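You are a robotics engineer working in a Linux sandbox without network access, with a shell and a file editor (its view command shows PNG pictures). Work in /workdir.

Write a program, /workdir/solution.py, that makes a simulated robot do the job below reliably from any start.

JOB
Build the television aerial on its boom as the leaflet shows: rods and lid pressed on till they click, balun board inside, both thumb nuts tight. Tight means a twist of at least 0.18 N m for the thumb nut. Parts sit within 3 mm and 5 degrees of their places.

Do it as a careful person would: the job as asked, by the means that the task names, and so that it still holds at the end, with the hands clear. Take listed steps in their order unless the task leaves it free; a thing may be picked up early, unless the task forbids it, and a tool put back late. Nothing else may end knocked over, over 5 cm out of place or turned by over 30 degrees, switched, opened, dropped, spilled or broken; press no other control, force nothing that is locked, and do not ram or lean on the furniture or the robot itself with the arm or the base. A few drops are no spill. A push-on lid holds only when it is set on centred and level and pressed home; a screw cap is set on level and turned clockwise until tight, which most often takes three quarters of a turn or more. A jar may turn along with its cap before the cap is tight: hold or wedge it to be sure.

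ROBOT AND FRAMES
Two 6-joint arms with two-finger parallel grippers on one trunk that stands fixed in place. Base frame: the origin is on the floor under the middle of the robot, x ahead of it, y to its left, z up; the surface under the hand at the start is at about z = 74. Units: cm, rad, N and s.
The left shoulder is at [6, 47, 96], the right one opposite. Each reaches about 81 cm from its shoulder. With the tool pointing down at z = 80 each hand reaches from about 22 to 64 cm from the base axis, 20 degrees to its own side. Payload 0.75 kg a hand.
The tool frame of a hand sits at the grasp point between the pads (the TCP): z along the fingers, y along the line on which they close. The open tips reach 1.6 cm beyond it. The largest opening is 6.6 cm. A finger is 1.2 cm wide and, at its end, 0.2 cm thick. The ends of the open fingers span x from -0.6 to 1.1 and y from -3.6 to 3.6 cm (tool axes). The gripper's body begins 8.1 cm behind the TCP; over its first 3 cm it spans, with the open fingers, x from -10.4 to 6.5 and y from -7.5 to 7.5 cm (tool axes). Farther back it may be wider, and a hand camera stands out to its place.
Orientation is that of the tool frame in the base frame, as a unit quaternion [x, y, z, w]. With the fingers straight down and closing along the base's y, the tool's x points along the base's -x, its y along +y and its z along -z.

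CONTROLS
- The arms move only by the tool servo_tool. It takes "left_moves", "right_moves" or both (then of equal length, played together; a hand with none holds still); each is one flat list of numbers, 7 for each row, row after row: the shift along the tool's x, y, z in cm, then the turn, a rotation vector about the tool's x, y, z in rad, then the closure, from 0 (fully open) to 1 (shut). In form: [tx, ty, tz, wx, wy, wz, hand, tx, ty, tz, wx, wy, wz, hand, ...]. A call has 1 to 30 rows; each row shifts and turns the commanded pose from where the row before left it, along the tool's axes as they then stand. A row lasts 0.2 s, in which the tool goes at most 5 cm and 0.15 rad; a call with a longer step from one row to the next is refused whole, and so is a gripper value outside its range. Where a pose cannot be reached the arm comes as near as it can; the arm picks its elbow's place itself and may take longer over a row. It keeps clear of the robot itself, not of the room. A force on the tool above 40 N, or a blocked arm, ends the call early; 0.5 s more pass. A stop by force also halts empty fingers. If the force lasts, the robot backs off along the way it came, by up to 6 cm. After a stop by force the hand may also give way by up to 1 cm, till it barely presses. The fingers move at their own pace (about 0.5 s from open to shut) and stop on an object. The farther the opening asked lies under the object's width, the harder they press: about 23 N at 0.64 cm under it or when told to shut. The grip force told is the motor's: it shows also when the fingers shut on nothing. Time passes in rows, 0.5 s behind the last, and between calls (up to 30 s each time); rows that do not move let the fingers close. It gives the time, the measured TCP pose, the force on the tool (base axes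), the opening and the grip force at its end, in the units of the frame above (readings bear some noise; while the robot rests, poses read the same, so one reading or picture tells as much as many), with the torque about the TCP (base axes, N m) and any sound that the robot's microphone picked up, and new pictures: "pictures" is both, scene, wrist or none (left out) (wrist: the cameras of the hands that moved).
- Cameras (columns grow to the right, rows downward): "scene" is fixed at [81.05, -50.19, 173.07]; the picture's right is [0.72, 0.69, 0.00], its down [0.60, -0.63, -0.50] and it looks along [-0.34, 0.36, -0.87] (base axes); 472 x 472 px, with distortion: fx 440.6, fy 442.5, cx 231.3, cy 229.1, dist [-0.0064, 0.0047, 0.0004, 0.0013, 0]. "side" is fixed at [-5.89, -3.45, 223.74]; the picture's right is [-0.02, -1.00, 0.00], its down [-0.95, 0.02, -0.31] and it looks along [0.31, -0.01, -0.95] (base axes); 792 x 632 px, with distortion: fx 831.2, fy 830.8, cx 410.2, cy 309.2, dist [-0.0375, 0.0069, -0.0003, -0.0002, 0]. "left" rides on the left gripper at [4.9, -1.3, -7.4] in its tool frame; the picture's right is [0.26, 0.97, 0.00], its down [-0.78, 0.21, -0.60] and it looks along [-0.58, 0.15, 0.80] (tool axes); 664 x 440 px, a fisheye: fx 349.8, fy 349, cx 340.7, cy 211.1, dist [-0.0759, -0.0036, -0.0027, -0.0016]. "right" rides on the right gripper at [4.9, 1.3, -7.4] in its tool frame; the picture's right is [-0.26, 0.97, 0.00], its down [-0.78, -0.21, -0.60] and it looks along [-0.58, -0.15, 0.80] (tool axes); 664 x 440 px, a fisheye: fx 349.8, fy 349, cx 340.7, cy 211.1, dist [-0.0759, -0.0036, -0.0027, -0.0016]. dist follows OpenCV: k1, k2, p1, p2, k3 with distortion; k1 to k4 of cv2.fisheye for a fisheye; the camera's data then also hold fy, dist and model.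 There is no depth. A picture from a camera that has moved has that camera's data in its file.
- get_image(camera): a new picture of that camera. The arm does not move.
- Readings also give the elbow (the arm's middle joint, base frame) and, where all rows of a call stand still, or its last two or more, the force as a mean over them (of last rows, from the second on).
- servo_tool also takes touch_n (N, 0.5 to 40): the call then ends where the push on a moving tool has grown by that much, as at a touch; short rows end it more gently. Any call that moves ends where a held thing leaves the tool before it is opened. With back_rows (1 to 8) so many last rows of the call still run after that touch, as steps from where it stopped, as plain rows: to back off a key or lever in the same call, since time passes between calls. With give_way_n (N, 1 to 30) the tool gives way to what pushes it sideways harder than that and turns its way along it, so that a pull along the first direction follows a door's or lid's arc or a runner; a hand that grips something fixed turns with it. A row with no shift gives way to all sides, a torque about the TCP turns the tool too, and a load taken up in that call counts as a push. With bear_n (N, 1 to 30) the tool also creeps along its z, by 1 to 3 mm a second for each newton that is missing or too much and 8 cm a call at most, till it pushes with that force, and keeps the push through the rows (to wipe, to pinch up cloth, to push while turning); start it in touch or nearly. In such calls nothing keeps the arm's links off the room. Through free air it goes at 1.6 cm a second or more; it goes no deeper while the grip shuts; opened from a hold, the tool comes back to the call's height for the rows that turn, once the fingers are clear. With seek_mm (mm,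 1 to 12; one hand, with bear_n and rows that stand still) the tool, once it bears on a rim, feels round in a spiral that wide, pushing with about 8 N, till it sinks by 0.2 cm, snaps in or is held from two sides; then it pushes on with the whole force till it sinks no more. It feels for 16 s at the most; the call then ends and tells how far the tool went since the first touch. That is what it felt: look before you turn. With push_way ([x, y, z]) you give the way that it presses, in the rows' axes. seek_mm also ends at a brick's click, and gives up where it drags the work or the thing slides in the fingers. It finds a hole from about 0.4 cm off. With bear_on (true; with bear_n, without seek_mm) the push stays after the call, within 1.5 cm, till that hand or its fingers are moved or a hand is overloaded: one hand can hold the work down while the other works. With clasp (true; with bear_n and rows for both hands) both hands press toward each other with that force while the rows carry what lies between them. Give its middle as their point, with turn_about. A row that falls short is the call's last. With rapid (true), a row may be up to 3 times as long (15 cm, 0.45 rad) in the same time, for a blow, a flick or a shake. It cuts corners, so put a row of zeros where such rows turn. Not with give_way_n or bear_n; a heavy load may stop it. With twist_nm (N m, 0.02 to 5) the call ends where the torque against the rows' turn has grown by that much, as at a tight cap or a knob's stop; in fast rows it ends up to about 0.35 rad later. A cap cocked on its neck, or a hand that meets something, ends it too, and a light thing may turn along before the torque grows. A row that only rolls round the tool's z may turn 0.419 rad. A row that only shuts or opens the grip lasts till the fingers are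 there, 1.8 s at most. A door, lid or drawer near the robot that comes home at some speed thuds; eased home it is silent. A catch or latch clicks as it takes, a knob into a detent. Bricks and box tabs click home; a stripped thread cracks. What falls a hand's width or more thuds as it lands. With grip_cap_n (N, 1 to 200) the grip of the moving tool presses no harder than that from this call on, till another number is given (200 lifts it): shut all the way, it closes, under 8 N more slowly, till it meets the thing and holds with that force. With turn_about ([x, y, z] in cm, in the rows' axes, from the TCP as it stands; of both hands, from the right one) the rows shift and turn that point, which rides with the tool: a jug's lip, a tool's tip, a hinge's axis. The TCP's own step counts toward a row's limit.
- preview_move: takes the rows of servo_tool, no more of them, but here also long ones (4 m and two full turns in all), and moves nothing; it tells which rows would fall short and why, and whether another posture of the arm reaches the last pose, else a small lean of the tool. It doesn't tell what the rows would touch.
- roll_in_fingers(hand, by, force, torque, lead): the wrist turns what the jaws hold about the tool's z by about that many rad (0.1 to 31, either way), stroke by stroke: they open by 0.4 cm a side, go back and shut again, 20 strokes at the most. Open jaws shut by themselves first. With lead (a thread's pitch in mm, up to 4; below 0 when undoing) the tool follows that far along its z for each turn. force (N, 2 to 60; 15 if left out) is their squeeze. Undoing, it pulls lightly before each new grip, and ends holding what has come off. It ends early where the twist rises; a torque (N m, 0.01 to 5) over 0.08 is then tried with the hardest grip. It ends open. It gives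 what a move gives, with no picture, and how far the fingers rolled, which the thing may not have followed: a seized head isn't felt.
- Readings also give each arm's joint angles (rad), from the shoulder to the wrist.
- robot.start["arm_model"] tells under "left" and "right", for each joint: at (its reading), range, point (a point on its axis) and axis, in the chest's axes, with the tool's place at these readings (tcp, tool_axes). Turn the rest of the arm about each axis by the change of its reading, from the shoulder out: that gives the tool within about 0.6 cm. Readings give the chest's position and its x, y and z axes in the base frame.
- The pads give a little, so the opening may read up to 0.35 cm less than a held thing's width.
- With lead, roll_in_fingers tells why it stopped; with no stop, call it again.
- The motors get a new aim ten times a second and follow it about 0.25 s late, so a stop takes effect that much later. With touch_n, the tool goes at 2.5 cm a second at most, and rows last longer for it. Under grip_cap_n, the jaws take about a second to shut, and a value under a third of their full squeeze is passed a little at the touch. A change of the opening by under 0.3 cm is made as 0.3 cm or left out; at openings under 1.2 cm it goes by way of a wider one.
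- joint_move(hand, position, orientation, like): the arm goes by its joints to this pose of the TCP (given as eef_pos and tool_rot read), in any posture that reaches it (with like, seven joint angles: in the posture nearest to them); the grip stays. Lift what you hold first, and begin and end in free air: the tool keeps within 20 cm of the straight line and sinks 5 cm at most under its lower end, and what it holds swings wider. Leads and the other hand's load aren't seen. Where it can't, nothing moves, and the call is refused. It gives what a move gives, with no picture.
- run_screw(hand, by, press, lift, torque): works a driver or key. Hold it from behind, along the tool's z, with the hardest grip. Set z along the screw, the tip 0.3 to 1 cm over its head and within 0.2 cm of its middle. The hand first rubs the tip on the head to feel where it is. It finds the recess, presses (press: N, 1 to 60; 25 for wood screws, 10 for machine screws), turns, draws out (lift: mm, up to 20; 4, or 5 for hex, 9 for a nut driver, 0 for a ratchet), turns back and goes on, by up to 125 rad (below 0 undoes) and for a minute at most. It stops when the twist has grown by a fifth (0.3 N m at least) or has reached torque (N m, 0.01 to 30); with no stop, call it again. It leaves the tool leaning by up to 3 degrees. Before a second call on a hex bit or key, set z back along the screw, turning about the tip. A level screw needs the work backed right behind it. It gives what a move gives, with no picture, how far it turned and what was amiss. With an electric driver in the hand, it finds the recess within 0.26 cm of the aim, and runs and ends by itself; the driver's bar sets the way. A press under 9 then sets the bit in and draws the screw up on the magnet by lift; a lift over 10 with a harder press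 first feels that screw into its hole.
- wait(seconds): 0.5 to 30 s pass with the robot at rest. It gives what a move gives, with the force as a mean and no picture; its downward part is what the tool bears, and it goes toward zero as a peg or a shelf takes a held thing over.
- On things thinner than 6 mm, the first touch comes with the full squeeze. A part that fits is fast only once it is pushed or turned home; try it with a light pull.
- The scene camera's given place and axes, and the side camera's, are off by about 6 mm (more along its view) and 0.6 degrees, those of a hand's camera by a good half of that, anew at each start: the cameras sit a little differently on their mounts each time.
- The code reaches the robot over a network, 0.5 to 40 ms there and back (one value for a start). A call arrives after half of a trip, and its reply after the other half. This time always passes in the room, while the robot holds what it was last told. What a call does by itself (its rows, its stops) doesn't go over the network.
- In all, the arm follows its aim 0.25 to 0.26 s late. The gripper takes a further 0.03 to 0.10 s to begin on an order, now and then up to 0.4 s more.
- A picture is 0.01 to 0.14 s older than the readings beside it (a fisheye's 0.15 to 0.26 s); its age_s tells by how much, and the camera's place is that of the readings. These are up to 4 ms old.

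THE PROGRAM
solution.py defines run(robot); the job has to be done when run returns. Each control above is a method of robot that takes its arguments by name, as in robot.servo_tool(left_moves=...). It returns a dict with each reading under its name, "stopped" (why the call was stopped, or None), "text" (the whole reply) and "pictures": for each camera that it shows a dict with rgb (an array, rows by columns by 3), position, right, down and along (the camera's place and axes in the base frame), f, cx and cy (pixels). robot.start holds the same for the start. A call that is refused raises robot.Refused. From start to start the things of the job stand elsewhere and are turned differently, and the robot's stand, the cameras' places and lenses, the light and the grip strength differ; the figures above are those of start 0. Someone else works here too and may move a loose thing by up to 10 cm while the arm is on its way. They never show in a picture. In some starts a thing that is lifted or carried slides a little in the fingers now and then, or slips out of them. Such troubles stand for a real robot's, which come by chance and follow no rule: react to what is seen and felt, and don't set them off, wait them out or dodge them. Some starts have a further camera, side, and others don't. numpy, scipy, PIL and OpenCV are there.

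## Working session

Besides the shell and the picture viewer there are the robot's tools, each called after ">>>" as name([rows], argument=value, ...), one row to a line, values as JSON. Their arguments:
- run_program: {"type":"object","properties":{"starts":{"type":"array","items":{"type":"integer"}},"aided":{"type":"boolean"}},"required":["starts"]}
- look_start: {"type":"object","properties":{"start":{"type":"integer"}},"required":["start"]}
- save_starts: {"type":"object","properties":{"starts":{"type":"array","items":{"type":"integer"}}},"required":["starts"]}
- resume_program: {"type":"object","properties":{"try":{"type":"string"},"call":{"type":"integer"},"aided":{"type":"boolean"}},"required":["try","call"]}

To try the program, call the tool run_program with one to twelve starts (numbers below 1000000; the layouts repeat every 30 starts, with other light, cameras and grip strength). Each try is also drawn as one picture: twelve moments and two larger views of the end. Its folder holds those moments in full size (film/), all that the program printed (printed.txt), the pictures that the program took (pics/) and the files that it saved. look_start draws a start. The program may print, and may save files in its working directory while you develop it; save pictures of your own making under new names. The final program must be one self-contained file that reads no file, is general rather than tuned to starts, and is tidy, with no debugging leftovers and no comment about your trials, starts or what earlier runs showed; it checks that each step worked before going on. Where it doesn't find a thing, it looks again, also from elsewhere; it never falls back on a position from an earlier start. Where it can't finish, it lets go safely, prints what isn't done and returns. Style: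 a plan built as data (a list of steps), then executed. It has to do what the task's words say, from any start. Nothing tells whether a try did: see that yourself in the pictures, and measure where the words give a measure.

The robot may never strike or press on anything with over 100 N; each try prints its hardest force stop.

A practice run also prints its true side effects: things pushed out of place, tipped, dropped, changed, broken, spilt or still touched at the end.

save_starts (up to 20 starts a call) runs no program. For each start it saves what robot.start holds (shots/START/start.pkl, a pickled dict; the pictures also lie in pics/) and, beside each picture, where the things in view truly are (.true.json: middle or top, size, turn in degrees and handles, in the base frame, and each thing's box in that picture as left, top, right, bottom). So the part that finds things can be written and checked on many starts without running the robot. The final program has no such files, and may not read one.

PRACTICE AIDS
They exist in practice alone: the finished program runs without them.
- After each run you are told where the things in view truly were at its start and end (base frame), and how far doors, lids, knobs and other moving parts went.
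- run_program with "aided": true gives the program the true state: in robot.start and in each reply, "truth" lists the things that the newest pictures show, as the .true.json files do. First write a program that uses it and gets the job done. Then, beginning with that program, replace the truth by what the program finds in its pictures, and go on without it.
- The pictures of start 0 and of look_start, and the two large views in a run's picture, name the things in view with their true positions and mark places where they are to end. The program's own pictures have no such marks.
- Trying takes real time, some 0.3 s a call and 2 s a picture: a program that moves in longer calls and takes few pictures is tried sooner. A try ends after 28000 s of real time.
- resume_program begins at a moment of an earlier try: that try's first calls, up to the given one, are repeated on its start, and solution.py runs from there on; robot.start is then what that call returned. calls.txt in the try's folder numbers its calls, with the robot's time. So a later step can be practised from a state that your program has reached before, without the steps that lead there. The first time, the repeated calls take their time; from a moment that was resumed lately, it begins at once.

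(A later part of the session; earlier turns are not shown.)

```bash
cd /workdir && cat src/f_arm.py src/g_plan.py
```

```text
# ---------------------------------------------------------------------- arms

UPPER_ARM, FOREARM, HAND_LENGTH = np.array([6.0, 0, 30]), 30.0, 19.97
JOINT_LOW = np.array([-2.0, -1.5, 0.5, -2.9, 0.25, -2.95])
JOINT_HIGH = np.array([2.0, 1.2, 2.9, 2.9, 2.12, 2.95])

# An arm's errors: its stand (shift, turn), its joints' zeros, their give under load, its camera's seat,
# and a rest at the tool that only holds near the present posture.
STAND, ZEROS, GIVE, SEAT, DRIFT = (slice(6 * k, 6 * k + 6) for k in range(5))
ERROR_SPREAD = np.r_[1.5, 1.5, 0.7, np.r_[0.5, 0.5, 1.0, 1.5, 1.5, 1.5, 4, 4, 4, 0, 0.1, 0.2, 0.6, 0.6, 0] * DEG,
                     0.2, 0.2, 0.4, np.full(3, 0.25 * DEG), np.full(3, 0.09), np.full(3, 0.18 * DEG)]
# A joint rests off its command by its sag (rad for each N m) and by friction against the way that it came (rad, and
# more for each N m); a joint that has been moved scatters about that place.
SAG, FRICTION = 1e-3 * np.array([0, 3.05, 3.0, 10, 11, 0]), 1e-3 * np.array([4.4, 0.5, 6, 1.5, 1.5, 3])
BINDING, SCATTER = 1e-3 * np.array([0, 1.7, 0, 0, 0, 0]), 1e-3 * np.array([1.3, 2, 2, 0, 0, 0])
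COMPLIANCE = 1e-3 * np.array([3.5, 3.8, 3.5, 11, 11.5, 0])
LEVERS = np.array([50.0, 50, 35, 20, 20, 10])
FULL_SPEED = 4.4


def postures_between(a, b, step):
    """From after a up to b, so that the hand goes about so many cm from one to the next."""
    return np.linspace(a, b, int(norm((b - a) * LEVERS) / step) + 2)[1:]


class Kinematics:
    """An arm's joints and poses, as it reads them and as they truly are."""

    def __init__(self, start, side):
        self.side, self.sign = side, -1 if side == 'left' else 1
        self.shoulder = np.add(start['chest position'], start['arm_model'][side]['point'][1])
        self.mount = inv(self.read_pose(start)) @ camera_pose(start['pictures'][side])
        self.error, self.doubt = np.zeros(len(ERROR_SPREAD)), np.diag(ERROR_SPREAD ** 2)

    def read_pose(self, reply):
        return pose(reply[self.side + '_eef_pos'], Rotation.from_quat(reply[self.side + '_tool_rot']).as_matrix())

    def links(self, q):
        """The frames after each joint; the last one lies at the grasp point."""
        q = np.moveaxis(q, -1, 0)
        moves = [(self.shoulder, self.sign * Z), (0 * Z, Y), (UPPER_ARM, Y), (FOREARM * Z, self.sign * Z),
                 (0 * Z, Y), (HAND_LENGTH * Z, self.sign * Z)]
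        return list(itertools.accumulate((shifted(turn(axis, a), p) for (p, axis), a in zip(moves, q)), np.matmul))

    def forward(self, q):
        return self.links(q)[-1]

    def inverse(self, T):
        """The joints for a pose, elbow up; NaN where it lies out of reach."""
        wrist = T[..., :3, 3] - HAND_LENGTH * T[..., :3, 2] - self.shoulder
        heading, out, up = np.arctan2(wrist[..., 1], wrist[..., 0]), norm(wrist[..., :2]), wrist[..., 2]
        length, crook, far = norm(UPPER_ARM), np.arctan2(UPPER_ARM[0], UPPER_ARM[2]), norm(wrist)
        cosine = (length ** 2 + far ** 2 - FOREARM ** 2) / (2 * length * far)
        upper = np.arctan2(out, up) - np.arccos(np.minimum(cosine, 1))
        fore = np.arctan2(out - length * np.sin(upper), up - length * np.cos(upper))
        M = (turn(Y, -fore) @ turn(Z, -heading) @ T)[..., :3, :3]
        q = np.stack([self.sign * heading, upper - crook, fore - upper + crook,
                      self.sign * np.arctan2(M[..., 1, 2], M[..., 0, 2]), np.arccos(np.clip(M[..., 2, 2], -1, 1)),
                      self.sign * np.arctan2(M[..., 2, 1], -M[..., 2, 0])], axis=-1)
        return np.where(cosine[..., None] > 1, np.nan, q)

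    @staticmethod
    def loads(q):
        """Roughly, the torque of the arm's own weight on each joint (N m)."""
        _, upper, elbow, roll, pitch, _ = np.moveaxis(q, -1, 0)
        out, up = np.sin(upper + elbow), np.cos(upper + elbow)
        at_elbow = 3.4 * out + 0.66 * (out * np.cos(pitch) + up * np.sin(pitch) * np.cos(roll))
        at_roll = -0.66 * out * np.sin(pitch) * np.sin(roll)
        at_pitch = 0.66 * (up * np.sin(pitch) + out * np.cos(pitch) * np.cos(roll))
        return np.stack([0 * out, at_elbow + 6.2 * np.sin(upper + 0.2), at_elbow, at_roll, at_pitch, 0 * out], axis=-1)

    def stand(self, error):
        return pose(self.shoulder) @ exp6(error[..., STAND]) @ pose(-self.shoulder)

    def tool_at(self, q, error=None):
        """Where the tool truly is when the joints read q."""
        e = self.error if error is None else error
        return self.stand(e) @ self.forward(q + e[..., ZEROS] + e[..., GIVE] * self.loads(q)) @ exp6(e[..., DRIFT])

    def camera_at(self, q, error=None):
        e = self.error if error is None else error
        return self.tool_at(q, e) @ self.mount @ exp6(e[..., SEAT])

    def joints_for(self, T):
        """The readings at which the tool truly is at T; NaN where that is beyond a joint's range."""
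        true = self.inverse(inv(self.stand(self.error)) @ T @ inv(exp6(self.error[DRIFT])))
        q = true - self.error[ZEROS]
        q = q - self.error[GIVE] * self.loads(q)
        fits = ((q > JOINT_LOW) & (q < JOINT_HIGH)).all(-1, keepdims=True)
        return np.where(fits, q, np.nan)

    def camera_slope(self, q):
        """How the camera's pose changes with each of the errors."""
        nudged = self.camera_at(q, self.error + 1e-4 * np.eye(len(self.error)))
        return log6(inv(self.camera_at(q)) @ nudged).T / 1e-4

    def learn(self, slope, expected, seen, left):
        """Kalman step: a pose with this slope and expected covariance was seen off by so much, with what is left."""
        gain = self.doubt @ slope.T @ np.linalg.inv(expected)
        self.error = self.error + gain @ seen
        self.doubt = self.doubt - gain @ (expected - left) @ gain.T

    def forget(self, travel):
        """Lets the local rest fade as the arm moves on."""
        keep = np.ones(len(self.error))
        keep[DRIFT] = np.exp(-0.1 - travel / 25)
        self.error = self.error * keep
        self.doubt = self.doubt * np.outer(keep, keep) + np.diag((1 - keep ** 2) * ERROR_SPREAD ** 2)

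    @property
    def seat(self):
        """The camera's pose in the tool's frame."""
        return self.mount @ exp6(self.error[SEAT])


class Arm(Kinematics):
    """Moves an arm whose joints trail their command by friction."""

    def __init__(self, robot, side):
        super().__init__(robot.start, side)
        self.robot, self.closure, self.bias = robot, 0.0, np.zeros(6)
        self.in_step = self.clicked = self.popped = False
        self.take(robot.start)
        self.command = self.q.copy()

    def take(self, reply):
        def own(name):
            return np.array(reply[f'{self.side}_{name}'])

        self.q = 0.6 * np.delete(own('joint angles'), 2) + 0.4 * self.inverse(self.read_pose(reply))
        self.reply, self.width, self.force, self.torque = reply, own('width'), own('ft_force'), own('wrist_torque')
        self.twist = abs(self.torque @ self.read_pose(reply)[:3, 2])
        heard = str(reply.get('heard'))
        self.clicked |= 'snap' in heard or 'click' in heard
        self.popped |= 'pop' in heard
        return reply

    @property
    def tool(self):
        return self.tool_at(self.q)

    def trail(self, q, way):
        """How far the joints rest from their command after moving this way."""
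        loads = self.loads(q)
        return SAG * loads - way * (FRICTION + BINDING * np.abs(loads)) + self.bias

    def lose_step(self):
        """Notes that the robot has moved the command on its own."""
        self.command, self.in_step = self.q - self.trail(self.q, 0), False

    def reset_command(self, command):
        """Sets the command anew, to a posture close by; that also clears the drift that rows of steps leave in it."""
        T = self.forward(command)
        try:
            reply = self.robot.joint_move(hand=self.side, position=T[:3, 3].tolist(), like=np.insert(self.q, 2, 0).tolist(),
                                          orientation=Rotation.from_matrix(T[:3, :3]).as_quat().tolist())
        except self.robot.Refused:
            return self.play([command])
        self.command, self.in_step = command, True
        if self.take(reply)['stopped']:
            self.lose_step()
        return self.in_step

    def regain_step(self):
        """Where the command is not known, sets it to where the arm rests; the hand must be in free air."""
        if not self.in_step:
            self.reset_command(self.q - self.trail(self.q, 0))

    def servo(self, steps, **options):
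        rows = np.column_stack([steps, np.full(len(steps), self.closure)])
        return self.take(self.robot.servo_tool(**{self.side + '_moves': rows.ravel().tolist()}, **options))

    def stand_still(self, rows=1, **options):
        return self.servo(np.zeros((rows, 6)), **options)

    def set_opening(self, width, **options):
        self.closure = float(np.clip(1 - width / OPENING, 0, 1))
        return self.stand_still(**options)

    def roll(self, by, pace=0.4, **options):
        """Turns the last joint alone, about the tool's z; False where a stop came first."""
        rows = int(abs(by) / pace) + 1
        if self.servo(np.tile(np.r_[0, 0, 0, Z * by / rows], (rows, 1)), **options)['stopped']:
            self.lose_step()
            return False
        self.command = self.command + np.r_[0, 0, 0, Z * by * self.sign]
        return True

    def play(self, commands, **options):
        """Sends the command through these postures, in steps no longer than a row may be."""
        knots = np.vstack([self.command, commands])
        far, turned = gap(self.forward(knots[:-1]), self.forward(knots[1:]))
        parts = np.maximum(np.ceil(np.maximum(far / 4.85, turned / 0.143)), 1).astype(int)
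        poses = self.forward(np.vstack([knots[:1]] + [np.linspace(a, b, n + 1)[1:] for a, b, n in zip(knots, knots[1:], parts)]))
        steps = log6(inv(poses[:-1]) @ poses[1:])
        for first in range(0, len(steps), 30):
            reply = self.servo(steps[first:first + 30], **options)
            if reply['stopped'] or 'out of reach' in reply['text']:
                self.lose_step()
                return False
        self.command = knots[-1]
        return True

    def follow(self, postures, speed=FULL_SPEED, slack=0.03, **options):
        """Goes through the postures, easing in and out, with the command ahead of each joint by its friction.

        The speed, in cm a row, is a number or a function of the postures. The waist is left at ease, so that it does not
        creep, where it would move the hand by less than the slack."""
        knots = np.vstack([self.q, postures])
        fine = np.vstack([knots[:1]] + [postures_between(a, b, 2.5) for a, b in zip(knots, knots[1:])])
        far, turned = gap(self.forward(fine[:-1]), self.forward(fine[1:]))
        if callable(speed):
            gone = np.cumsum(far + 10 * turned)
            speed = (speed(fine[1:]) + 0.5 * np.abs(gone - gone[:, None])).min(1)
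        along = np.r_[0, np.cumsum(np.maximum(far / speed, turned / np.minimum(speed / 15, 0.13)) + 1e-9)]
        rows = np.arange(int(np.ceil(along[-1] + (2 if along[-1] > 1 else 0))))
        pace = np.minimum(np.minimum((rows + 1) / 2, (rows[::-1] + 0.5) / 2), 1)
        path = np.column_stack([np.interp(np.cumsum(pace) / pace.sum() * along[-1], along, joint) for joint in fine.T])
        driven, way, commands = np.ptp(knots, axis=0) * LEVERS > np.r_[slack, np.full(5, 0.03)], np.zeros(6), []
        for a, b in zip(np.vstack([self.q, path]), path):
            way = np.where(driven & (np.abs(b - a) > 1e-6), np.sign(b - a), way)
            commands.append(np.where(way, b - self.trail(b, way), np.r_[self.q[0], self.command[1:]]))
        travel = norm(np.ptp(knots, axis=0) * LEVERS)
        self.forget(travel)
        self.bias = self.bias * np.exp(-travel / 30)
        return self.play(commands, **options)

    def line(self, T, speed=1.2, **options):
        """Takes the tool straight to T."""
        steps = max(1, int(gap(self.tool, T)[0] / 1.5))
        postures = self.joints_for(blend(self.tool, T, np.arange(1, steps + 1) / steps))
        return not np.isnan(postures).any() and self.follow(postures, speed, **options)

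    def press(self, T, force, point, rows=2):
        """Leans on the work with this force, straight down at a point of the tool, which is at T."""
        goal = self.joints_for(T)
        heights = carry(self.forward(goal + 1e-4 * np.eye(7, 6)), point)[:, 2]
        levers = (heights[:6] - heights[6]) / 1e-4 / 100
        sinking = self.joints_for(raised(T, -0.1)) - goal
        way = np.sign(sinking) * (np.abs(sinking) * LEVERS > 0.03)
        command = goal - self.trail(goal, way) - COMPLIANCE * levers * force
        return not np.isnan(command).any() and self.play(np.vstack([np.linspace(self.command, command, rows + 1)[1:], command, command]))

    def settle(self, T, within=0.12, tries=3, point=FINGERTIP, upright=1.0):
        """Nudges as few of the heavy joints as will do, till a point of the tool rests where it would with the tool at T.

        An error in height counts by the weight upright."""
        def miss(q):
            tool = self.tool_at(q)
            return np.concatenate([(carry(tool, point) - carry(T, point)) * [1, 1, upright],
                                   9 * rotvec(tool[..., :3, :3] @ T[:3, :3].T)], axis=-1)

        for _ in range(tries):
            off, options = miss(self.q), []
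            if norm(off) < within:
                break
            for heavy in itertools.product([0, 1], repeat=3):
                slope = (miss(self.q + 1e-4 * np.diag(heavy + (1, 1, 1))) - off).T / 1e-4
                nudge = -np.linalg.solve(slope.T @ slope + np.eye(6), slope.T @ off)
                options.append((np.sum((off + slope @ nudge) ** 2) + np.sum((slope * SCATTER) ** 2), nudge))
            nudge = min(options, key=lambda option: option[0])[1]
            goal, way = self.q + nudge, np.sign(nudge) * (np.abs(nudge) > 5e-4)
            if not self.reset_command(goal - self.trail(goal, way)):
                return False
            self.bias = self.bias + 0.25 * np.clip(self.q - goal, -0.008, 0.008)
        return norm(miss(self.q)) < 4 * within


# ------------------------------------------------------- free room and routes

MOST_LEAN, LONGEST_REACH, MAP_SIZE = 62 * DEG, 59.9, (260, 140)
MARGINS = 3.8, 2.4, 1.2
TABLE_END = 66.0  # from the board's middle to the table's right end, which stands at a wall
# Where a carry may begin or end: the part's pose, the space around it, and the (arm, grasp) that holds it already.
End = namedtuple('End', 'T around hand', defaults=[None])
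Hop = namedtuple('Hop', 'arm grasp source target')
Chain = namedtuple('Chain', 'first hops cost')


def ground(p):
    """The height of the boom's foot, the board or the table under points in the board's frame."""
    (low, high), p = np.transpose(FOOT), p[..., :2]
    on_foot = ((p > low[:2]) & (p < high[:2])).all(-1)
    return np.where((np.abs(p) < BOARD_SIZE / 2).all(-1), on_foot * high[2], -BOARD_THICK)
< truncated lines 287-325 >
...  """How fast (cm a row) these postures may be passed: the less room, the slower."""
        rooms = [self.rooms(arm, joints, T, width, load, 4).min() for joints, T in zip(q, arm.tool_at(q))]
        return np.clip(1.3 * np.array(rooms), 1.4, FULL_SPEED)

    def ways_out(self, arm, T):
        home = unit((arm.shoulder - T[:3, 3]) * [1, 1, 0])
        return [unit(way) for way in (Z + 0.15 * home, Z - 2 * T[:3, 2], Z + home, Z + 0.3 * X, Z - X, 0.4 * Z - X, 0.4 * Z + X)]

    def way_out(self, arm, T, width, load=None):
        """A direction in which the tool can leave this pose, or None."""
        steps = np.array([[1], [2], [4], [6.5], [9], [12]])
        need = np.minimum(self.rooms(arm, arm.joints_for(T), T, width, load), 0.35) + 0.07 * (steps - 1.2)
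        return next((way for way in self.ways_out(arm, T)
                     if self.free(arm, arm.joints_for(shifted(T, steps * way)), need, width, load)), None)

    def lift(self, arm, T, width, load):
        """The shifts by which a part is best lifted, if need be sideways from under something; or None."""
        way = self.way_out(arm, T, width, load)
        if way is not None:
            return np.outer([1, 2], way)
        least = np.minimum(self.rooms(arm, arm.joints_for(T), T, width, load), 0.3) - 0.03
        ways = list(carry(turn(Z, np.arange(12) * np.pi / 6), -X))
        for length in (3, 6, 9, 12):
            shifts = {tuple(way): np.outer(np.arange(0, length + 1, 1.5), way) + 0.7 * Z for way in ways}
            ways = [way for way, d in shifts.items() if self.free(arm, arm.joints_for(shifted(T, d[-3:])), least, width, load)]
            for way in ways:
                if self.way_out(arm, shifted(T, shifts[way][-1]), width, load) is not None:
                    return shifts[way]
        return None

    def brink(self, load, T):
        """How far a load, with the tool at T, has ventured toward the table's front or ends, where it might fall off."""
        p = carry(self.back @ T @ load[1], load[0].middle)
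        return np.maximum(np.maximum(np.abs(p[..., 0]) - 44, -p[..., 1] - 11), 0)

    def route(self, arm, start, end, width, load=None, slack=1.5):
        """Postures that lead from one posture to another, with as wide a margin as can be had, and no higher than needed.

        Where it can be, a load is kept as well over the table as it is at the route's ends."""
        ends = [(q, arm.tool_at(q)) for q in (start, end)]
        tight = [(T, self.rooms(arm, q, T, width, load, MARGINS[0])) for q, T in ends]

        def clear(a, b, margin, cap, slope):
            """Whether the way from a to b keeps the margin, which near the route's ends may be as small as it is there."""
            if np.isnan([a, b]).any():
                return False
            q, need = postures_between(a, b, 2.5), margin * np.array([1, 0.8])
            tools, venture = arm.tool_at(q), 0
            for T, room in tight:
                far, turned = gap(tools, T)
                need = np.minimum(need, np.minimum(room, cap) - 0.1 + slope * np.maximum(far + 8 * turned - 1, 0)[:, None])
                venture = load and np.maximum(venture, self.brink(load, T) - 0.1 * norm(tools[:, :2, 3] - T[:2, 3]))
            return not (load and (self.brink(load, tools) > venture + slack).any()) and self.free(arm, q, need, width, load)

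        def exits(q, T):
            """Straight ways out of a posture, by the height that they reach."""
            found = [(T[2, 3], [q])]
            for way in self.ways_out(arm, T):
                knots = [q]
                for step in arm.joints_for(shifted(T, np.outer(np.arange(3, 28, 3), way))):
                    if not clear(knots[-1], step, 1.1, 0.35, 0.07):
                        break
                    knots = knots + [step]
                    found.append((T[2, 3] + 3 * (len(knots) - 1) * way[2], knots))
            return found

        if tight[1][1].min() < -0.1:
            return None
        if clear(start, end, MARGINS[0], MARGINS[0], 0.3):
            return [end]
        pairs = sorted(itertools.product(*(exits(*e) for e in ends)),
                       key=lambda p: len(p[0][1]) + len(p[1][1]) + 0.25 * abs(p[0][0] - p[1][0]))
        for margin in MARGINS:
            tried = Counter()
            for (za, out), (zb, back) in pairs:
                key = round(za / 3), round(zb / 3)
                tried[key] += 1
                if tried[key] < (2 if margin == MARGINS[0] else 4) and clear(out[-1], back[-1], margin, margin, 0.08 * margin):
                    return out[1:] + back[::-1]
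        return self.route(arm, start, end, width, load, 3 * slack) if load and slack < 10 else None

    def sweep(self, arm, T, width):
        """How far the hand, at T, can roll back (negative) and forth without touching anything."""
        def limit(sense):
            angles = sense * np.arange(0.1, 2.45, 0.1)
            postures = arm.joints_for(T @ turn(Z, angles))
            return sense * 0.1 * next((k for k, q in enumerate(postures) if not self.free(arm, q[None], 0.25, width)), len(angles))

        return limit(-1), limit(1)

    @staticmethod
    def cells(p):
        """The index of points (board's frame) in a map of the work area."""
        return tuple(np.clip(p[..., k] / 0.5 + n / 2 + 0.5, 0, n - 1).astype(int) for k, n in enumerate(MAP_SIZE))

    def heights(self):
        p, heights = carry(self.back, self.cloud), np.zeros(MAP_SIZE, np.float32)
        np.maximum.at(heights, self.cells(p), p[:, 2])
        return cv2.dilate(heights, np.ones((3, 3), np.uint8))

    def overhead(self, points, T):
        """How high the lowest of the points, carried by each pose, lies above whatever is under it."""
        batches = (carry(self.back @ batch, points) for batch in np.array_split(T, len(T) // 2000 + 1))
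        return np.concatenate([(p[..., 2] - self.heights[self.cells(p)]).min(-1) for p in batches])

    def open_places(self, kind, arms, near, count):
        """Poses in which the part could lie on the board, clear of things and well within reach, with their costs."""
        x, y = (a.ravel() for a in np.meshgrid(np.arange(-40.5, 41, 1.5), np.arange(-13.5, 13, 1.5)))
        grid = np.column_stack([x, y, 0 * x])
        lying = [kind.attitudes(rest, 15) for rest in kind.rests]
        lying, odd = np.concatenate(lying), np.repeat(np.arange(len(lying)) >= kind.common, [len(T) for T in lying])
        distance = 0.5 * cv2.distanceTransform((self.heights < 0.3).astype(np.uint8), cv2.DIST_L2, 5)
        outline = carry(lying, kind.shape.cloud[np.unique((kind.shape.cloud / 2.5).round(), axis=0, return_index=True)[1]])
        room = distance[self.cells(grid[:, None, None] + outline)].min(-1)
        far = np.array([norm(carry(self.board, grid)[:, :2] - arm.shoulder[:2]) for arm in arms])
        cost = 0.4 * np.maximum(6.5 - distance[self.cells(grid)], 0) + 0.15 * np.maximum(far.min(0) - 52, 0)
        cost += 0.02 * norm(grid[:, None] - carry(self.back, near)).min(1) + 0.4 * (y > 12.5) + 0.25 * np.maximum(-y - 10.5, 0)
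        cost = cost + 100 * (room.max(1) < 1.3)
        places, costs = [np.zeros((0, 4, 4))], [[]]
        for k in range(count):
            i = (cost + (k % 3 > 0) * 0.3 * np.maximum(far.max(0) - 56, 0)).argmin()
            if cost[i] < 100:
                fits = room[i] >= 1.3
                places.append(self.board @ shifted(lying[fits], grid[i]))
                costs.append(cost[i] + 1.5 * ramp(room[i, fits], 3, 1.3) + 8 * odd[fits])
                cost[norm(grid - grid[i]) < (2.9 if count < 50 else 2)] += 100
        return np.concatenate(places), np.concatenate(costs)


def strain(arm, T):
    """How awkward these tool poses are for the arm; infinite where it cannot take them."""
    q = arm.joints_for(T)
    reach = norm(T[..., :3, 3] - HAND_LENGTH * T[..., :3, 2] - arm.stand(arm.error)[:3] @ np.r_[arm.shoulder, 1])
    cost = 1.5 * (angle(T[..., :3, 2], -Z) / (45 * DEG)) ** 2 + 3 * ramp(reach, 55, 60) ** 2
    cost += 2 * ramp(np.minimum(q - JOINT_LOW, JOINT_HIGH - q).min(-1), 0.3, 0) + 0.1 * np.abs(q[..., 5])
    return np.where(np.isnan(cost) | (reach > LONGEST_REACH), np.inf, cost)


def swung(P, grasp, share=1):
    """The pose of a part that lay at P, once the fingers have turned it by this share of the grasp's skew."""
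    pinch = carry(P @ grasp.T, FINGERTIP)
    return shifted(turn(Z, share * grasp.skew) @ shifted(P, -pinch), pinch)


def makeshift_grasps(arms, kind, source, most):
    """The few best of the makeshift holds that can be had where the part lies; a bare rod may be taken askew."""
    P, found = source.T, []
    grasps = [g._replace(skew=skew * DEG, penalty=g.penalty + abs(skew) / 8) for g in kind.grasps
              if g.penalty >= MAKESHIFT and -(P @ g.T)[2, 2] > np.cos(MOST_LEAN)
              for skew in (range(-48, 49, 12) if g.width < 1 and abs((P @ g.T)[2, 1]) < 0.3 else [0])]
    if not grasps:
        return []
    tools = P @ np.array([g.T for g in grasps])
    pinches = carry(tools, FINGERTIP)
    tools = shifted(turn(Z, np.array([g.skew for g in grasps])) @ shifted(tools, -pinches), pinches)

    def fitting(grasp, T):
        """The grasp with an opening that passes the rod, where there is room for that and for the rod's swing."""
        for opening in (2.2, 3.0, 4.0) if grasp.skew else [grasp.opening]:
            if source.around.clearance(hand_solid(opening), T) < 0.2:
                return None
            if hand_solid(opening).clearance(carry(inv(T) @ P, kind.shape.cloud)) > (0.3 if grasp.skew else 0):
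                swing = [swung(P, grasp, share) for share in (0.5, 1) if grasp.skew]
                if all(source.around.clearance(kind.shape, raised(S, 0.1), floor=False) > 0.2 for S in swing):
                    return grasp._replace(opening=opening)
                return None

    for arm in arms:
        cost = strain(arm, tools) + [g.penalty for g in grasps]
        found += itertools.islice(filter(None, (fitting(grasps[i], tools[i]) for i in cost.argsort()[:np.isfinite(cost).sum()])), most)
    return found


def plan_hops(arms, kind, sources, goals, space, shunned=(), harder=False):
    """The cheapest chain of carries that takes a part from one of the sources to one of the goals, or else just aside.

    In between, the part is set down on the board to be taken anew. Places and holds form a graph, whose links are
    checked for room only when a chain uses them."""
    ends, first, fixed = sources + goals, len(sources), len(sources) + len(goals)
    spots, budget = (80, 800) if harder else (24, 400)
    places, toll = space.open_places(kind, arms, np.array([end.T[:3, 3] for end in ends]), spots)
    places, toll = np.concatenate([[end.T for end in ends], places]), np.r_[np.zeros(fixed), toll / 2]
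    is_goal = (np.arange(len(places)) >= first) & (np.arange(len(places)) < fixed)
    grasps = [g for g in kind.grasps if g.penalty < MAKESHIFT]
    owner = [-1] * len(grasps)
    for k, source in enumerate(sources):
        grasps += [source.hand[1]] if source.hand else makeshift_grasps(arms, kind, source, spots // first)
        owner += [k] * (len(grasps) - len(owner))
    held, owner = np.array([g.T for g in grasps]), np.array(owner)
    limit = np.where(is_goal[:, None], [(g.lean or -1) * DEG for g in grasps], MOST_LEAN)
    allowed = -places[:, 2, :3] @ held[:, :3, 2].T > np.where(limit < 0, 2, np.cos(limit))
    for k, source in enumerate(sources):
        allowed[k] = (owner == k) | allowed[k] & (owner < 0) & (source.hand is None)
    at, by = np.nonzero(allowed)
    tools, keep = places[at] @ held[by], at < fixed
    for i in np.flatnonzero(owner[by] == at):
        tools[i] = swung(places[at[i]], grasps[by[i]]) @ held[by[i]]
    for opening in {g.opening for g in grasps}:
        these = np.array([g.opening == opening for g in grasps])[by]
        keep[these] |= space.overhead(hand_solid(opening).corners, tools[these]) > 0.04
    at, by, tools = at[keep], by[keep], tools[keep]
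    base = 5 + toll[at] + np.array([g.penalty for g in grasps])[by] / 2
    cost = np.array([base + strain(arm, tools) * np.where(is_goal[at], 2, 1) for arm in arms])
    if sources[0].hand:
        cost[:, at == 0] = [[5 if arm is sources[0].hand[0] else np.inf] for arm in arms]
    side, link = np.nonzero(np.isfinite(cost))
    size = len(places) + len(arms) * len(grasps)
    graph = csr_matrix((cost[side, link], (at[link], len(places) + side * len(grasps) + by[link])), shape=(size, size))

    def parts(node):
        k, g = divmod(node - len(places), len(grasps))
        return arms[k], grasps[g]

    def extra_cost(place, node):
        """What a link costs on top for want of room."""
        if place < first and sources[place].hand:
            return 0
        arm, grasp = parts(node)
        P = swung(places[place], grasp, place < first)
        T, load = P @ grasp.T, (kind.shape, inv(grasp.T))
        around = ends[place].around if place < fixed else space
        opening = min(grasp.opening, grasp.width + 0.8) if is_goal[place] else grasp.opening
        q = arm.joints_for(np.array([T, T @ pose(-2.5 * Z)]))
        if np.isnan(q).any() or not around.free(arm, q[1:], 0.25, opening):
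            return np.inf
        room = around.arm_clearance(arm, q[0], T, opening)
        if room < 0.2 or place >= fixed and around.clearance(kind.shape, raised(P, 0.1), floor=False) < 0.8:
            return np.inf
        if around.way_out(arm, T @ pose(-2.5 * Z), opening) is None:
            return np.inf
        caged = around.way_out(arm, raised(T, kind.gates[0] + 0.4 if is_goal[place] else 0), grasp.width, load) is None
        if caged and not (harder and place < first and around.lift(arm, T, grasp.width, load) is not None):
            return np.inf
        return 4 * ramp(room, 0.5, 0.2) + 2 * caged + 6 * sum(a is arm and max(gap(S, T)) < 0.5 for a, S in shunned)

    checked = set()
    for _ in range(budget):
        far, before, _ = dijkstra(graph, False, range(first), True, min_only=True, limit=200)
        targets = far[first:fixed if goals else len(places)]
        if not np.isfinite(targets).any():
            return None
        chain = [first + targets.argmin()]
        while chain[0] >= first:
            chain.insert(0, before[chain[0]])
        links = [(min(pair), max(pair)) for pair in zip(chain, chain[1:])]
        fresh = [link for link in sorted(links) if link not in checked]
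        if not fresh:
            hops = [Hop(*parts(node), places[a], places[b]) for a, node, b in zip(chain[::2], chain[1::2], chain[2::2])]
            return Chain(chain[0], hops, far[chain[-1]])
        for link in fresh:
            checked.add(link)
            graph[link] += extra_cost(*link)
    return None


def plan_harder(*problem, **options):
    return plan_hops(*problem, **options) or plan_hops(*problem, **options, harder=True)
```

```bash
cd /workdir && cat src/h_spot.py src/i_bench.py
```

```text
# -------------------------------------------------------------- finding things

CELL, NO_JOLT, RANDOM = 0.4, np.zeros(6), np.random.default_rng(0)
WORK_AREA = np.array([[-56.0, -23], [56, 29]])
Find = namedtuple('Find', 'T support edges fill')


def merit(find):
    return find.support + find.fill


def evidence(find):
    """How much speaks for a pose against other poses of the same part: one that explains more edges counts for more."""
    return find.support + find.fill + 0.45 * np.log(max(find.edges * (find.support - 0.25), 10))


def convincing(find):
    return find.support > 0.42 and find.fill > 0.5 and merit(find) > 1.1 and find.edges > 15


def find_board(view):
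    """The board's pose from a fixed camera, as a blue rectangle with table around it, and how well it fits."""
    gain = (2 * view.suits[COLOURS.index('blue')].astype(np.float32) - 1) * view.clear
    u, v = np.meshgrid(np.arange(-85, 85, 0.5), np.arange(-50, 50, 0.5))
    inner, outer = (tuple(int(n) for n in size / 0.5 + 1) for size in (BOARD_SIZE, BOARD_SIZE + 8))
    best = None, -np.inf
    for yaw in np.arange(-120, -59, 1.5) * DEG:
        plane = shifted(turn(Z, yaw), [48, 0, BOARD_TOP])
        points = carry(inv(view.camera) @ plane, np.column_stack([u.ravel(), v.ravel(), 0 * u.ravel()]))
        flat = sample(gain, view.pixels(points)).reshape(u.shape)
        score = 2 * cv2.boxFilter(flat, -1, inner, normalize=False) - cv2.boxFilter(flat, -1, outer, normalize=False)
        at = np.unravel_index(score.argmax(), score.shape)
        if score[at] / np.prod(outer) > best[1]:
            best = plane @ pose([u[at], v[at], 0]), score[at] / np.prod(outer)
    return best


def find_leaflet(view, board):
    """The pose of the leaflet behind the board, as a leaning sheet that is whiter than its surroundings, and how well it fits."""
    tone = cv2.GaussianBlur(np.log(view.rgb[:, :, 2].astype(np.float32) + 10), (0, 0), 0.8) / 0.15
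    corners = np.array([s * LEAFLET_WIDTH / 2 * X + up * LEAFLET_SLOPE for s, up in ((-1, 0), (1, 0), (1, 1), (-1, 1))])
    outline = np.linspace(corners, np.roll(corners, 1, 0), 14)[1:-1].reshape(-1, 3)

    def best_of(trials):
        poses = board @ shifted(turn(Z, trials[:, 2] * DEG), trials * [1, 1, 0] - BOARD_THICK * Z)
        score = view.contrast(tone, inv(view.camera) @ poses, outline, 0.98 * outline + 0.01 * LEAFLET_SLOPE, 1.5)
        return trials[score.argmax()], poses[score.argmax()], score.max()

    rough = [best_of(np.array(list(itertools.product(np.arange(-20, 20, 0.7), np.arange(18, 30, 0.5), [yaw]))))[0]
             for yaw in np.arange(-15, 16, 1.5)]
    nudges = np.array(list(itertools.product([0, -0.3, 0.3], [0, -0.2, 0.2], [0, -0.6, 0.6])))
    return best_of(np.concatenate([trial + nudges for trial in rough]))[1:]


def find_camera_seat(views, mount, doubt):
    """A hand camera's pose in the tool's frame, from the open fingers, which stay dark in all of its views."""
    rgb = np.sort([view.rgb for view in views], axis=0)[-2]
    tone = -cv2.GaussianBlur(np.log(rgb.mean(2, dtype=np.float32) + 10), (0, 0), 1.5) / 0.6
    blades, roots = Shape(finger_blades(OPENING)), Shape(finger_roots(OPENING))
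    index, rim = blades.outline(mount[:3, 3])
    index = index[rim & (blades.edge[index, 2] > -2.5)]
    outline, within = blades.edge[index], blades.edge[index] - 0.05 * (blades.side1 + blades.side2)[index]
    camera, tool = Belief(mount, doubt), Belief(np.eye(4))
    for step in (0.08, 0.02):
        seats = camera.T @ pose(step * np.array(list(itertools.product(range(-10, 11), repeat=3))) * [1, 1, 1.8])
        camera.T = seats[views[0].contrast(tone, inv(seats), outline, within, 3).argmax()]
    fit([Sight(v, camera, blades, tool) for v in views], (5, 4, 3), [Sight(v, camera, roots, tool) for v in views])
    return camera


def covers(view, things):
    return [Sight(view, Belief(view.camera), shape, Belief(T)) for shape, T in things]


def colour_fit(sights, others):
    """How well the pixels that the shape would fill suit its colours, each colour counting alike, and its share in sight."""
    (suited, seen), whole = np.zeros((2, len(COLOURS))), 1e-9
    for sight in sights:
        T, shape, view = relative(sight), sight.shape, sight.view
        p, eye = carry(T, shape.face), inv(T)[:3, 3]
        size = shape.area * np.maximum(-(p * (shape.normal @ T[:3, :3].T)).sum(1), 0) / norm(p) ** 3
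        size[size > 0] *= ~shape.hides(eye, (shape.face + 0.03 * shape.normal)[size > 0])
        shown, whole = size * in_sight(sight, p, others), whole + size.sum()
        np.add.at(suited, shape.face_colour, shown * view.suits[(shape.face_colour, *view.index(view.pixels(p)))])
        np.add.at(seen, shape.face_colour, shown)
    weight = 1 / (seen + 0.15 * seen.sum() + 1e-9)
    return weight @ suited / (weight @ seen + 1e-9), seen.sum() / whole


def appraise(sights, others, support, edges):
    return Find(sights[0].body.T, support @ edges / max(edges.sum(), 1e-6), edges.sum(), colour_fit(sights, others)[0])


def settled(kind, T):
    """The pose (board's frame) to which a part that is put at T tips over the edge of the board or of the boom's foot."""
    shape, tilts = kind.shape, np.array([(x, y, 0) for x in (0, -1, 1) for y in (0, -1, 1)]) * 2.5 * DEG
    for _ in range(14):
        middle = carry(T, shape.middle)
        poses = shifted(pose(R=rot(tilts)) @ shifted(T, -middle), middle)
        p = carry(poses, shape.cloud)
        lifts = (ground(p) - p[..., 2]).max(1)
        best = (lifts + 0.1 * norm(tilts)).argmin()
        T = raised(poses[best], lifts[best])
        if best == 0:
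            break
    return T


def sunk(kind, T):
    """How deep a part at T (board's frame) would lie in the board or the table; it may hang over the table's front."""
    p = carry(T, kind.shape.corners)
    depth = ground(p[:, None] + 0.6 * np.array([X, -X, Y, -Y])).min(1) - p[:, 2] - 0.12
    return depth.max(where=p[:, 1] > -BOARD_SIZE[1] / 2 - 2, initial=0)


def shows(view, kind, T):
    """Whether enough of a part at T lies in the picture to fit it; from close by, less will do."""
    p = carry(inv(view.camera) @ T, kind.shape.face[::7])
    return view.usable(view.pixels(p)).mean() > (0.1 if norm(p).min() < 16 else 0.25)


def refine(kind, T, views, board, known, level=True, jolt=None):
    """Fits a part that lies about at T to the nearest of the views; a jolt (in shares of the doubt) sets where it begins."""
    corners = carry(inv(board) @ T, kind.shape.corners)
    level = level and np.ptp(ground(corners[corners[:, 2] < corners[:, 2].min() + 1.1])) == 0
    A = adjoint(inv(T) @ pose(carry(T, kind.shape.centre)))
    body = Belief(T, A @ (spread([0.4, 0.4, 0.12], [1, 1, 5]) if level else spread(0.4, [8, 8, 5])) @ A.T)
    body.prior = raised(T, sunk(kind, inv(board) @ T))
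    views = sorted((v for v in views if shows(v, kind, T)), key=lambda v: norm(v.camera[:3, 3] - T[:3, 3]))[:4]
    if not views:
        return Find(T, 0, 0, 0)
    sights = [Sight(v, Belief(v.camera), kind.shape, body) for v in views]
    others = [cover for v in views for cover in covers(v, known)]
    scale = views[0].focal[0] / norm(views[0].camera[:3, 3] - T[:3, 3])
    if jolt is not None:
        body.T = T @ exp6(np.linalg.cholesky(body.covariance) @ jolt)
    elif not level or scale > 18:
        search(sights, body, count=60, most=100, worth=0.3 * scale ** 2)
    return appraise(sights, others, *fit(sights, (10, 6, 4, 3) if scale > 18 else (6, 4, 3), others))


def second_thoughts(kind, T, views, board, known, gaze=Z):
    """Fits from the poses that may be mistaken for T by one who looks along the gaze."""
    starts = [board @ settled(kind, P) for P in kind.look_alikes(inv(board) @ T, gaze @ board[:3, :3])]
    rough = [refine(kind, P, views, board, known, jolt=jolt) for P in starts for jolt in (None, NO_JOLT)[len(views) > 1:]]
    return [refine(kind, find.T, views, board, known, jolt=NO_JOLT) for find in sorted(rough, key=evidence)[-4:]]


def best_fit(kind, starts, views, board, known):
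    """The best of the fits from these poses, after the most promising ones have had a second go."""
    def likelihood(find):
        return evidence(find) - 0.2 * kind.lies_oddly(find.T)

    finds = sorted((refine(kind, T, views, board, known) for T in starts), key=likelihood)
    best = max(finds + [refine(kind, find.T, views, board, known) for find in finds[-2:] if merit(find) > 0.8], key=likelihood)
    return max([best] + (second_thoughts(kind, best.T, views, board, known) if merit(best) > 0.8 else []), key=likelihood)


class Scan:
    """Tries a part at every place of a patch of the work area, by its colours in the views."""

    def __init__(self, views, board, patch):
        self.views, self.board, self.pixels = views, board, {}
        x, y = np.meshgrid(*(np.arange(a, b, CELL) for a, b in patch.T), indexing='ij')
        self.grid = np.stack([x, y, ground(np.stack([x, y], -1))], -1)

    def layer(self, colour, level, masks):
        """How well the places at this height suit the colour, from -1 to 1; near views count more."""
        if level not in self.pixels:
            seen = [carry(inv(v.camera) @ self.board, self.grid.reshape(-1, 3) + level * CELL * Z) for v in self.views]
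            self.pixels[level] = [(np.ravel_multi_index(v.index(v.pixels(p)), v.clear.shape).astype(np.int32),
                                   np.minimum(35 / norm(p), 2).astype(np.float32)) for v, p in zip(self.views, seen)]
        gain, total = 0, 0.25
        for view, mask, (index, near) in zip(self.views, masks, self.pixels[level]):
            weight = near * mask.take(index)
            gain, total = gain + weight * (2 * view.suits[colour].take(index).astype(np.float32) - 1), total + weight
        return (gain / total).reshape(self.grid.shape[:2])

    def candidates(self, kind, known, places, each):
        """For each of the likeliest places, the likeliest poses there."""
        masks = [v.clear & ~v.covered(known, 1) for v in self.views]
        pad, (n, m) = int(2 * kind.shape.radius / CELL), self.grid.shape[:2]
        layer = functools.cache(lambda colour, level: np.pad(self.layer(colour, level, masks), pad))
        scores, poses = [], []
        for rest, (core, colours) in zip(kind.rests, kind.cores):
            for T in kind.attitudes(rest, 7.5 if kind.shape.radius > 5 else 15):
                cells = np.round(carry(T, core) / CELL).astype(int) + [pad, pad, 0]
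                scores.append(sum(layer(c, k)[i:i + n, j:j + m] for (i, j, k), c in zip(cells.tolist(), colours)) / len(core))
                poses.append(T)
        scores, poses = np.array(scores), np.array(poses)
        same_rest = norm(poses[:, None, 2, :3] - poses[:, 2, :3]) < 0.01
        best = scores.max(0)
        for _ in range(places):
            at = np.unravel_index(best.argmax(), best.shape)
            least, near = max(best[at] - 0.3, -0.2), norm(self.grid[..., :2] - self.grid[at][:2]) < 2.8
            if best[at] < least:
                return
            best[near], local, group = -1, scores[:, near], []
            top = local.max(1)
            while len(group) < each and top.max() >= least:
                k = top.argmax()
                group.append(self.board @ settled(kind, shifted(poses[k], self.grid[near][local[k].argmax()])))
                top = np.where(gap(poses, poses[k])[1] < 25 * DEG, -1, top - 0.06 * same_rest[k])
            yield group

    def tumbles(self, kind, known, count=12000):
        """The likeliest poses of any tilt and height, for a part that may lean on something or lie on top of it."""
        shape, levels, seeds = kind.shape, np.arange(1, 36, 2), []
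        masks, centre = [v.clear & ~v.explained(known) for v in self.views], pose(shape.middle)
        colours = np.setdiff1d(shape.colours, COLOURS.index('hole'))
        for colour in colours:
            chance = np.maximum([self.layer(colour, level, masks) for level in levels], 0.03).ravel().astype(float) ** 5
            drawn = RANDOM.choice(len(chance), count // len(colours), p=chance / chance.sum())
            level, cell = np.divmod(drawn, self.grid[..., 0].size)
            places = self.grid.reshape(-1, 3)[cell] + np.outer(levels[level] * CELL, Z)
            attitudes = Rotation.from_quat(RANDOM.normal(size=(len(cell), 4))).as_matrix()
            seeds.append(pose(places, attitudes) @ pose(-RANDOM.choice(shape.face[shape.face_colour == colour], len(cell))))

        def score(poses, most):
            sights = [Sight(v, Belief(inv(self.board) @ v.camera), shape, Belief(poses)) for v in self.views]
            below = np.maximum(-BOARD_THICK - carry(poses, shape.corners[::5])[..., 2].min(-1), 0)
            return sum(colour_score(sight, most, mask) for sight, mask in zip(sights, masks)) / (1 + below)

        poses = np.concatenate(seeds)
        scores = score(poses, 50)
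        for keep, step in ((240, 1), (160, 0.7), (100, 0.5), (60, 0.35), (40, 0.25), (30, 0.15), (20, 0.1)):
            nudges = step * RANDOM.normal(size=(keep, 24, 6)) * np.repeat([0.8, 0.3], 3)
            nudges[:, 0] = 0
            trials = poses[scores.argsort()[-keep:], None] @ centre @ exp6(nudges) @ inv(centre)
            scores = score(trials, int(60 / step ** 0.7))
            poses, scores = trials[np.arange(keep), scores.argmax(1)], scores.max(1)
        return self.board @ poses[scores.argsort()[::-1]]

    def tumbled(self, kind, known):
        """A clear fit at any tilt and height, or None: from the likeliest tumbles, then from flips and jolts of the best."""
        def attempt(T, jolt=None):
            rough = refine(kind, T, self.views, self.board, known, False, jolt)
            return refine(kind, rough.T, self.views, self.board, known, False, NO_JOLT)

        heart = pose(kind.shape.middle * Z)
        flips = heart @ pose(R=rot(np.pi * np.array([X, Y, Z, Y / 2, -Y / 2]))) @ inv(heart)
        for _ in range(2):
            best = max(map(attempt, self.tumbles(kind, known)[:12]), key=evidence)
            for _ in range(3 if merit(best) > 0.8 else 0):
                best = max([best] + [attempt(best.T @ flip, jolt) for flip in flips for jolt in (None, NO_JOLT)], key=evidence)
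                for jolt in 1.3 * RANDOM.normal(size=(6, 6)):
                    best = max(best, attempt(best.T, jolt), key=evidence)
            if min(best.support, best.fill) > 0.67 and best.edges > 9 * kind.shape.radius:
                return best
        return None

    def parts(self, kind, number, known, fallen, spare=3):
        """Up to so many parts of this kind that the views show beyond doubt, besides the known things; and unsure finds."""
        finds = [best_fit(kind, group, self.views, self.board, known) for group in self.candidates(kind, known, number + spare, 8)]
        finds, sure, unsure = sorted(finds, key=merit, reverse=True), [], []
        if fallen and not any(merit(find) > 1.65 for find in finds) and (odd := self.tumbled(kind, known)):
            finds.insert(sum(evidence(find) > evidence(odd) - 0.2 for find in finds), odd)
        for find in finds:
            if not any(overlap(kind.shape, find.T, *thing) for thing in known + [(kind.shape, t.T) for t in sure]):
                (sure if convincing(find) else unsure).append(find)
        return sure[:number], [find for find in unsure if merit(find) > 0.8]


def overlap(shape, T, other, P):
    """Whether a fair share of one shape lies inside the other."""
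    return (other.depths(carry(inv(P) @ T, shape.face)).min(1) < 0.15).mean() > 0.2


# ------------------------------------------------------- what is on the bench

DOWN = turn(Y, np.pi)
# Views for the first survey: the spot looked at (toward the arm's own side, away from the robot), heading, distance.
SURVEY = [(12, -7, 0, 36), (36, -7, 60, 34), (36, 8, 150, 34), (12, 8, -60, 34), (22, 0, -120, 30), (4, 0, 100, 30)]


class Setback(Exception):
    """A step did not work out, and may be tried anew."""


class Part:
    def __init__(self, kind, T):
        self.kind, self.T = kind, T
        self.fitted = self.doubted = self.vetted = False


@functools.cache
def looking_attitudes():
    leans = [0 * X] + [rot(toward * DEG * Z) @ X * lean * DEG for lean in (15, 30, 45) for toward in range(0, 360, 30)]
    return np.concatenate([pose(R=rot(lean)) @ turn(Z, np.arange(0, 360, 30) * DEG) @ DOWN for lean in leans])


class Bench:
    """Keeps track of the board, the boom and the parts, and of the arms' errors, by pictures."""

    def __init__(self, picture):
        view = View(picture)
        self.board, blueness = find_board(view)
        leaflet, contrast = find_leaflet(view, self.board)
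        self.certainty = min(blueness / 0.2, contrast / 0.55)
        self.fixtures, self.parts, self.letdowns = [(BOOM, self.board), (LEAFLET, leaflet)], [], []
        self.sky = Space(raised(self.board, 12.5), [(LEAFLET, raised(leaflet, 8))])

    def things(self, *but):
        return self.fixtures + [(p.kind.shape, p.T) for p in self.parts if p not in but]

    def space(self, *but, more=()):
        return Space(self.board, self.things(*but) + list(more))

    def loose(self, kind=None):
        return [p for p in self.parts if kind in (None, p.kind) and not p.fitted]

    def vantage(self, arm, target, heading, distance):
        """A tool pose, high above everything, from which the hand's camera looks down on the target."""
        eye, attitudes = arm.mount[:3, 3], looking_attitudes()
        gaze = unit(5.4 * Z - eye)
        wanted = rot(-arm.sign * heading * DEG * Z) @ ((target - arm.shoulder) * [1, 1, 0])
        cost = angle(attitudes[:, :3, :3] @ gaze, -Z) + 0.7 * angle(-attitudes[:, :3, 0] * [1, 1, 0], wanted)
        tools = shifted(attitudes, target - carry(attitudes, eye + distance * gaze))[cost.argsort()]
        return next((T for T in tools[np.isfinite(strain(arm, tools))] if self.sky.clearance(hand_solid(OPENING), T) > 1.4), None)

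    @staticmethod
    def picture(arm):
        view = View(arm.stand_still(pictures='wrist')['pictures'][arm.side])
        view.q, view.opening = arm.q, arm.width
        return view

    @staticmethod
    def mask_fingers(arm, view):
        view.clear &= ~view.silhouette(finger_blades(view.opening) + finger_roots(view.opening), inv(arm.seat), 4)

    def register(self, arm, view, others=(), seed=0):
        """Finds the camera's true pose from the board and the boom, and learns the arm's errors from it."""
        slope = arm.camera_slope(view.q)
        expected = slope @ arm.doubt @ slope.T
        camera, board = Belief(arm.camera_at(view.q), expected), Belief(self.board)
        blur = view.focal[0] * np.sqrt(np.trace(expected[3:, 3:]) + np.trace(expected[:3, :3]) / 30 ** 2)
        boom = Sight(view, camera, BOOM, board)
        if blur > 10:
            search([Sight(view, camera, BORDER, board), boom], camera, most=400, worth=300, seed=seed)
        hidden = [Sight(view, camera, shape, Belief(T)) for shape, T in others]
        support, edges = fit([Sight(view, camera, BOARD, board), boom], (12, 8, 5, 3), hidden)
        arm.learn(slope, expected, log6(inv(camera.prior) @ camera.T), camera.covariance)
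        view.camera = camera.T
        return (2 * support - 1) @ edges

    def calibrate(self, arm, views):
        """Finds the camera's seat from the open fingers, then the errors that best explain all the views."""
        camera = find_camera_seat(views, arm.mount, arm.doubt[SEAT, SEAT])
        arm.error[SEAT], arm.doubt[SEAT, SEAT] = log6(inv(arm.mount) @ camera.T), camera.covariance + spread(0.02, 0.05)
        for view in views:
            self.mask_fingers(arm, view)
        before, outcomes = (arm.error, arm.doubt), []

        def go_through(order, seed):
            score = 0
            for view in order:
                arm.forget(100)
                score += self.register(arm, view, seed=seed)
            return score

        for seed in range(2 * len(views)):
            arm.error, arm.doubt = before
            order = views[seed // 2:] + views[:seed // 2]
            outcomes.append((go_through(order[::-1] if seed % 2 else order, seed), arm.error, arm.doubt))
        _, arm.error, doubt = max(outcomes, key=lambda outcome: outcome[0])
        arm.doubt = doubt + 0.01 * before[1]
        score = go_through(views, 0)
        for view in views:
            view.discount(self.board)
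        return score

    def look(self, arm, view=None, held=None):
        """Places a picture of this hand's camera, and notes which parts are no longer where they lay."""
        view = view or self.picture(arm)
        self.mask_fingers(arm, view)
        self.register(arm, view, self.things()[1:])
        view.discount(self.board)
        sights = covers(view, self.things())
        for part, sight in zip(self.parts, sights[len(self.fixtures):]):
            if not part.fitted and part is not held and norm(view.camera[:3, 3] - part.T[:3, 3]) < 35:
                fill, share = colour_fit([sight], sights)
                part.doubted |= share > 0.6 and fill < 0.22
        return view

    def sightings(self, views, spots):
        """In how many of the views each spot (board's frame) shows well."""
        count = np.zeros(len(spots))
        for view in views:
            p = carry(inv(view.camera) @ self.board, spots)
            count += (view.clear & ~view.covered(self.things()))[view.index(view.pixels(p))] * ramp(norm(p), 50, 35)
        return count

    def take_stock(self, views, missing, patch=WORK_AREA, fallen=False):
        """Adds those of the missing parts (kind: number) that the views show; gives the places of unsure finds.

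        A weak find is passed over where closer looks have twice shown nothing."""
        scan, hints = Scan(views, self.board, patch), []
        for kind, number in missing.items():
            sure, unsure = scan.parts(kind, number, self.things(), fallen)
            self.parts += [Part(kind, find.T) for find in sure
                           if merit(find) > 1.5 or sum(gap(find.T, T)[0] < 3 for T in self.letdowns) < 2]
            hints += [find.T[:3, 3] for find in unsure[:2 * (number - len(sure))]]
        return hints

    def place_exactly(self, part, view):
        """Corrects a lying part's pose from a close view; False where the part is not there."""
        kind, known, middle = part.kind, self.things(part), carry(part.T, part.kind.shape.middle)

        def attempt(T, **options):
            return refine(kind, T, [view], self.board, known, **options)

        def likelihood(find, worth=evidence):
            far, turned = gap(part.T @ pose(kind.shape.centre), kind.twin(find.T, part.T) @ pose(kind.shape.centre))
            return worth(find) - 0.05 * min(far, 2) - 0.12 * min(turned, 1) - 0.4 * sunk(kind, inv(self.board) @ find.T)

        group = next(Scan([view], self.board, carry(inv(self.board), middle)[:2] + [[-2], [2]]).candidates(kind, known, 1, 8), [])
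        best = max([attempt(part.T, jolt=NO_JOLT)] + [attempt(T) for T in [part.T] + group], key=likelihood)
        for T, gaze in (part.T, Z), (best.T, middle - view.camera[:3, 3]):
            best = max([best] + second_thoughts(kind, T, [view], self.board, known, gaze), key=likelihood)
        as_thought = gap(kind.twin(best.T, part.T), part.T)[1] < 40 * DEG
        for k, jolt in enumerate(0.7 * np.random.default_rng(0).normal(size=(40, 6))):
            if merit(best) > 1.85 - 0.02 * k and k > 3:
                break
            level, start = k % 4 < 2, part.T if k % 2 and as_thought else best.T
            rival = attempt(attempt(start, level=level, jolt=jolt).T, level=level, jolt=NO_JOLT)
            tilt = angle(kind.twin(rival.T, best.T)[2, :3], best.T[2, :3])
            if likelihood(rival, merit) > likelihood(best, merit) + (0.005 if level else 0.05 + 0.5 * tilt):
                best = rival
        part.doubted = not convincing(best)
        if part.doubted:
            self.letdowns.append(part.T)
        else:
            part.T = kind.twin(best.T, part.T)
        return not part.doubted

    def find_on_seat(self, part, view, seat):
        """How the part truly sits, where it has just been let go."""
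        A = adjoint(pose(part.kind.shape.centre))
        sights = [Sight(view, Belief(view.camera), part.kind.shape, Belief(seat, A @ spread(0.2, 2.5) @ A.T))]
        others = covers(view, self.things(part))
        return appraise(sights, others, *fit(sights, (8, 5, 4, 3), others, faith=0.1))

    def find_hold(self, arm, view, kind, hold):
        """The pose in the tool's frame of a part that was held at hold and may have slid; None where it is not seen."""
        view.camera = arm.camera_at(view.q)
        view.discount(self.board)
        camera, pinch = Belief(arm.seat), pose(FINGERTIP - 0.4 * Z)
        A = adjoint(inv(hold) @ pinch)
        fingers = [Sight(view, camera, Solid(finger_blades(view.opening) + finger_roots(view.opening)), Belief(np.eye(4)))]

        def attempt(T, slack, reaches):
            body = Belief(T, A @ spread([0.1 * slack, 0.04, 0.1 * slack], [0.8, 1.5 * slack, 0.8]) @ A.T)
            sights = [Sight(view, camera, kind.shape, body)]
            return appraise(sights, fingers, *fit(sights, reaches, fingers, faith=0.1))

        def likelihood(find):
            far, turned = gap(inv(hold) @ pinch, inv(find.T) @ pinch)
            return find.support + 0.5 * find.fill - 0.1 * far - 0.25 * turned

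        slides = pose(np.array(list(itertools.product(np.arange(-0.9, 1, 0.3), [0], np.arange(-0.9, 1, 0.3)))))
        starts = [hold]
        for pivot in np.array([0, -7, 7, -16, 16, -28, 28, -42, 42]) * DEG:
            poses = pinch @ slides @ turn(Y, pivot) @ inv(pinch) @ hold
            starts += list(poses[colour_score(Sight(view, camera, kind.shape, Belief(poses))).argsort()[-2:]])
        rough = sorted((attempt(T, 3, (12, 7, 4)) for T in starts), key=likelihood)[-3:]
        moved = max((attempt(attempt(find.T, 3, (8, 5)).T, 2, (4, 3)) for find in rough), key=likelihood)
        kept = attempt(hold, 1.2, (5, 4, 3))
        best = moved if likelihood(moved) > likelihood(kept) + 0.03 else kept
        return best if convincing(best) or best.support > 0.7 and best.fill > 0.3 else None
```

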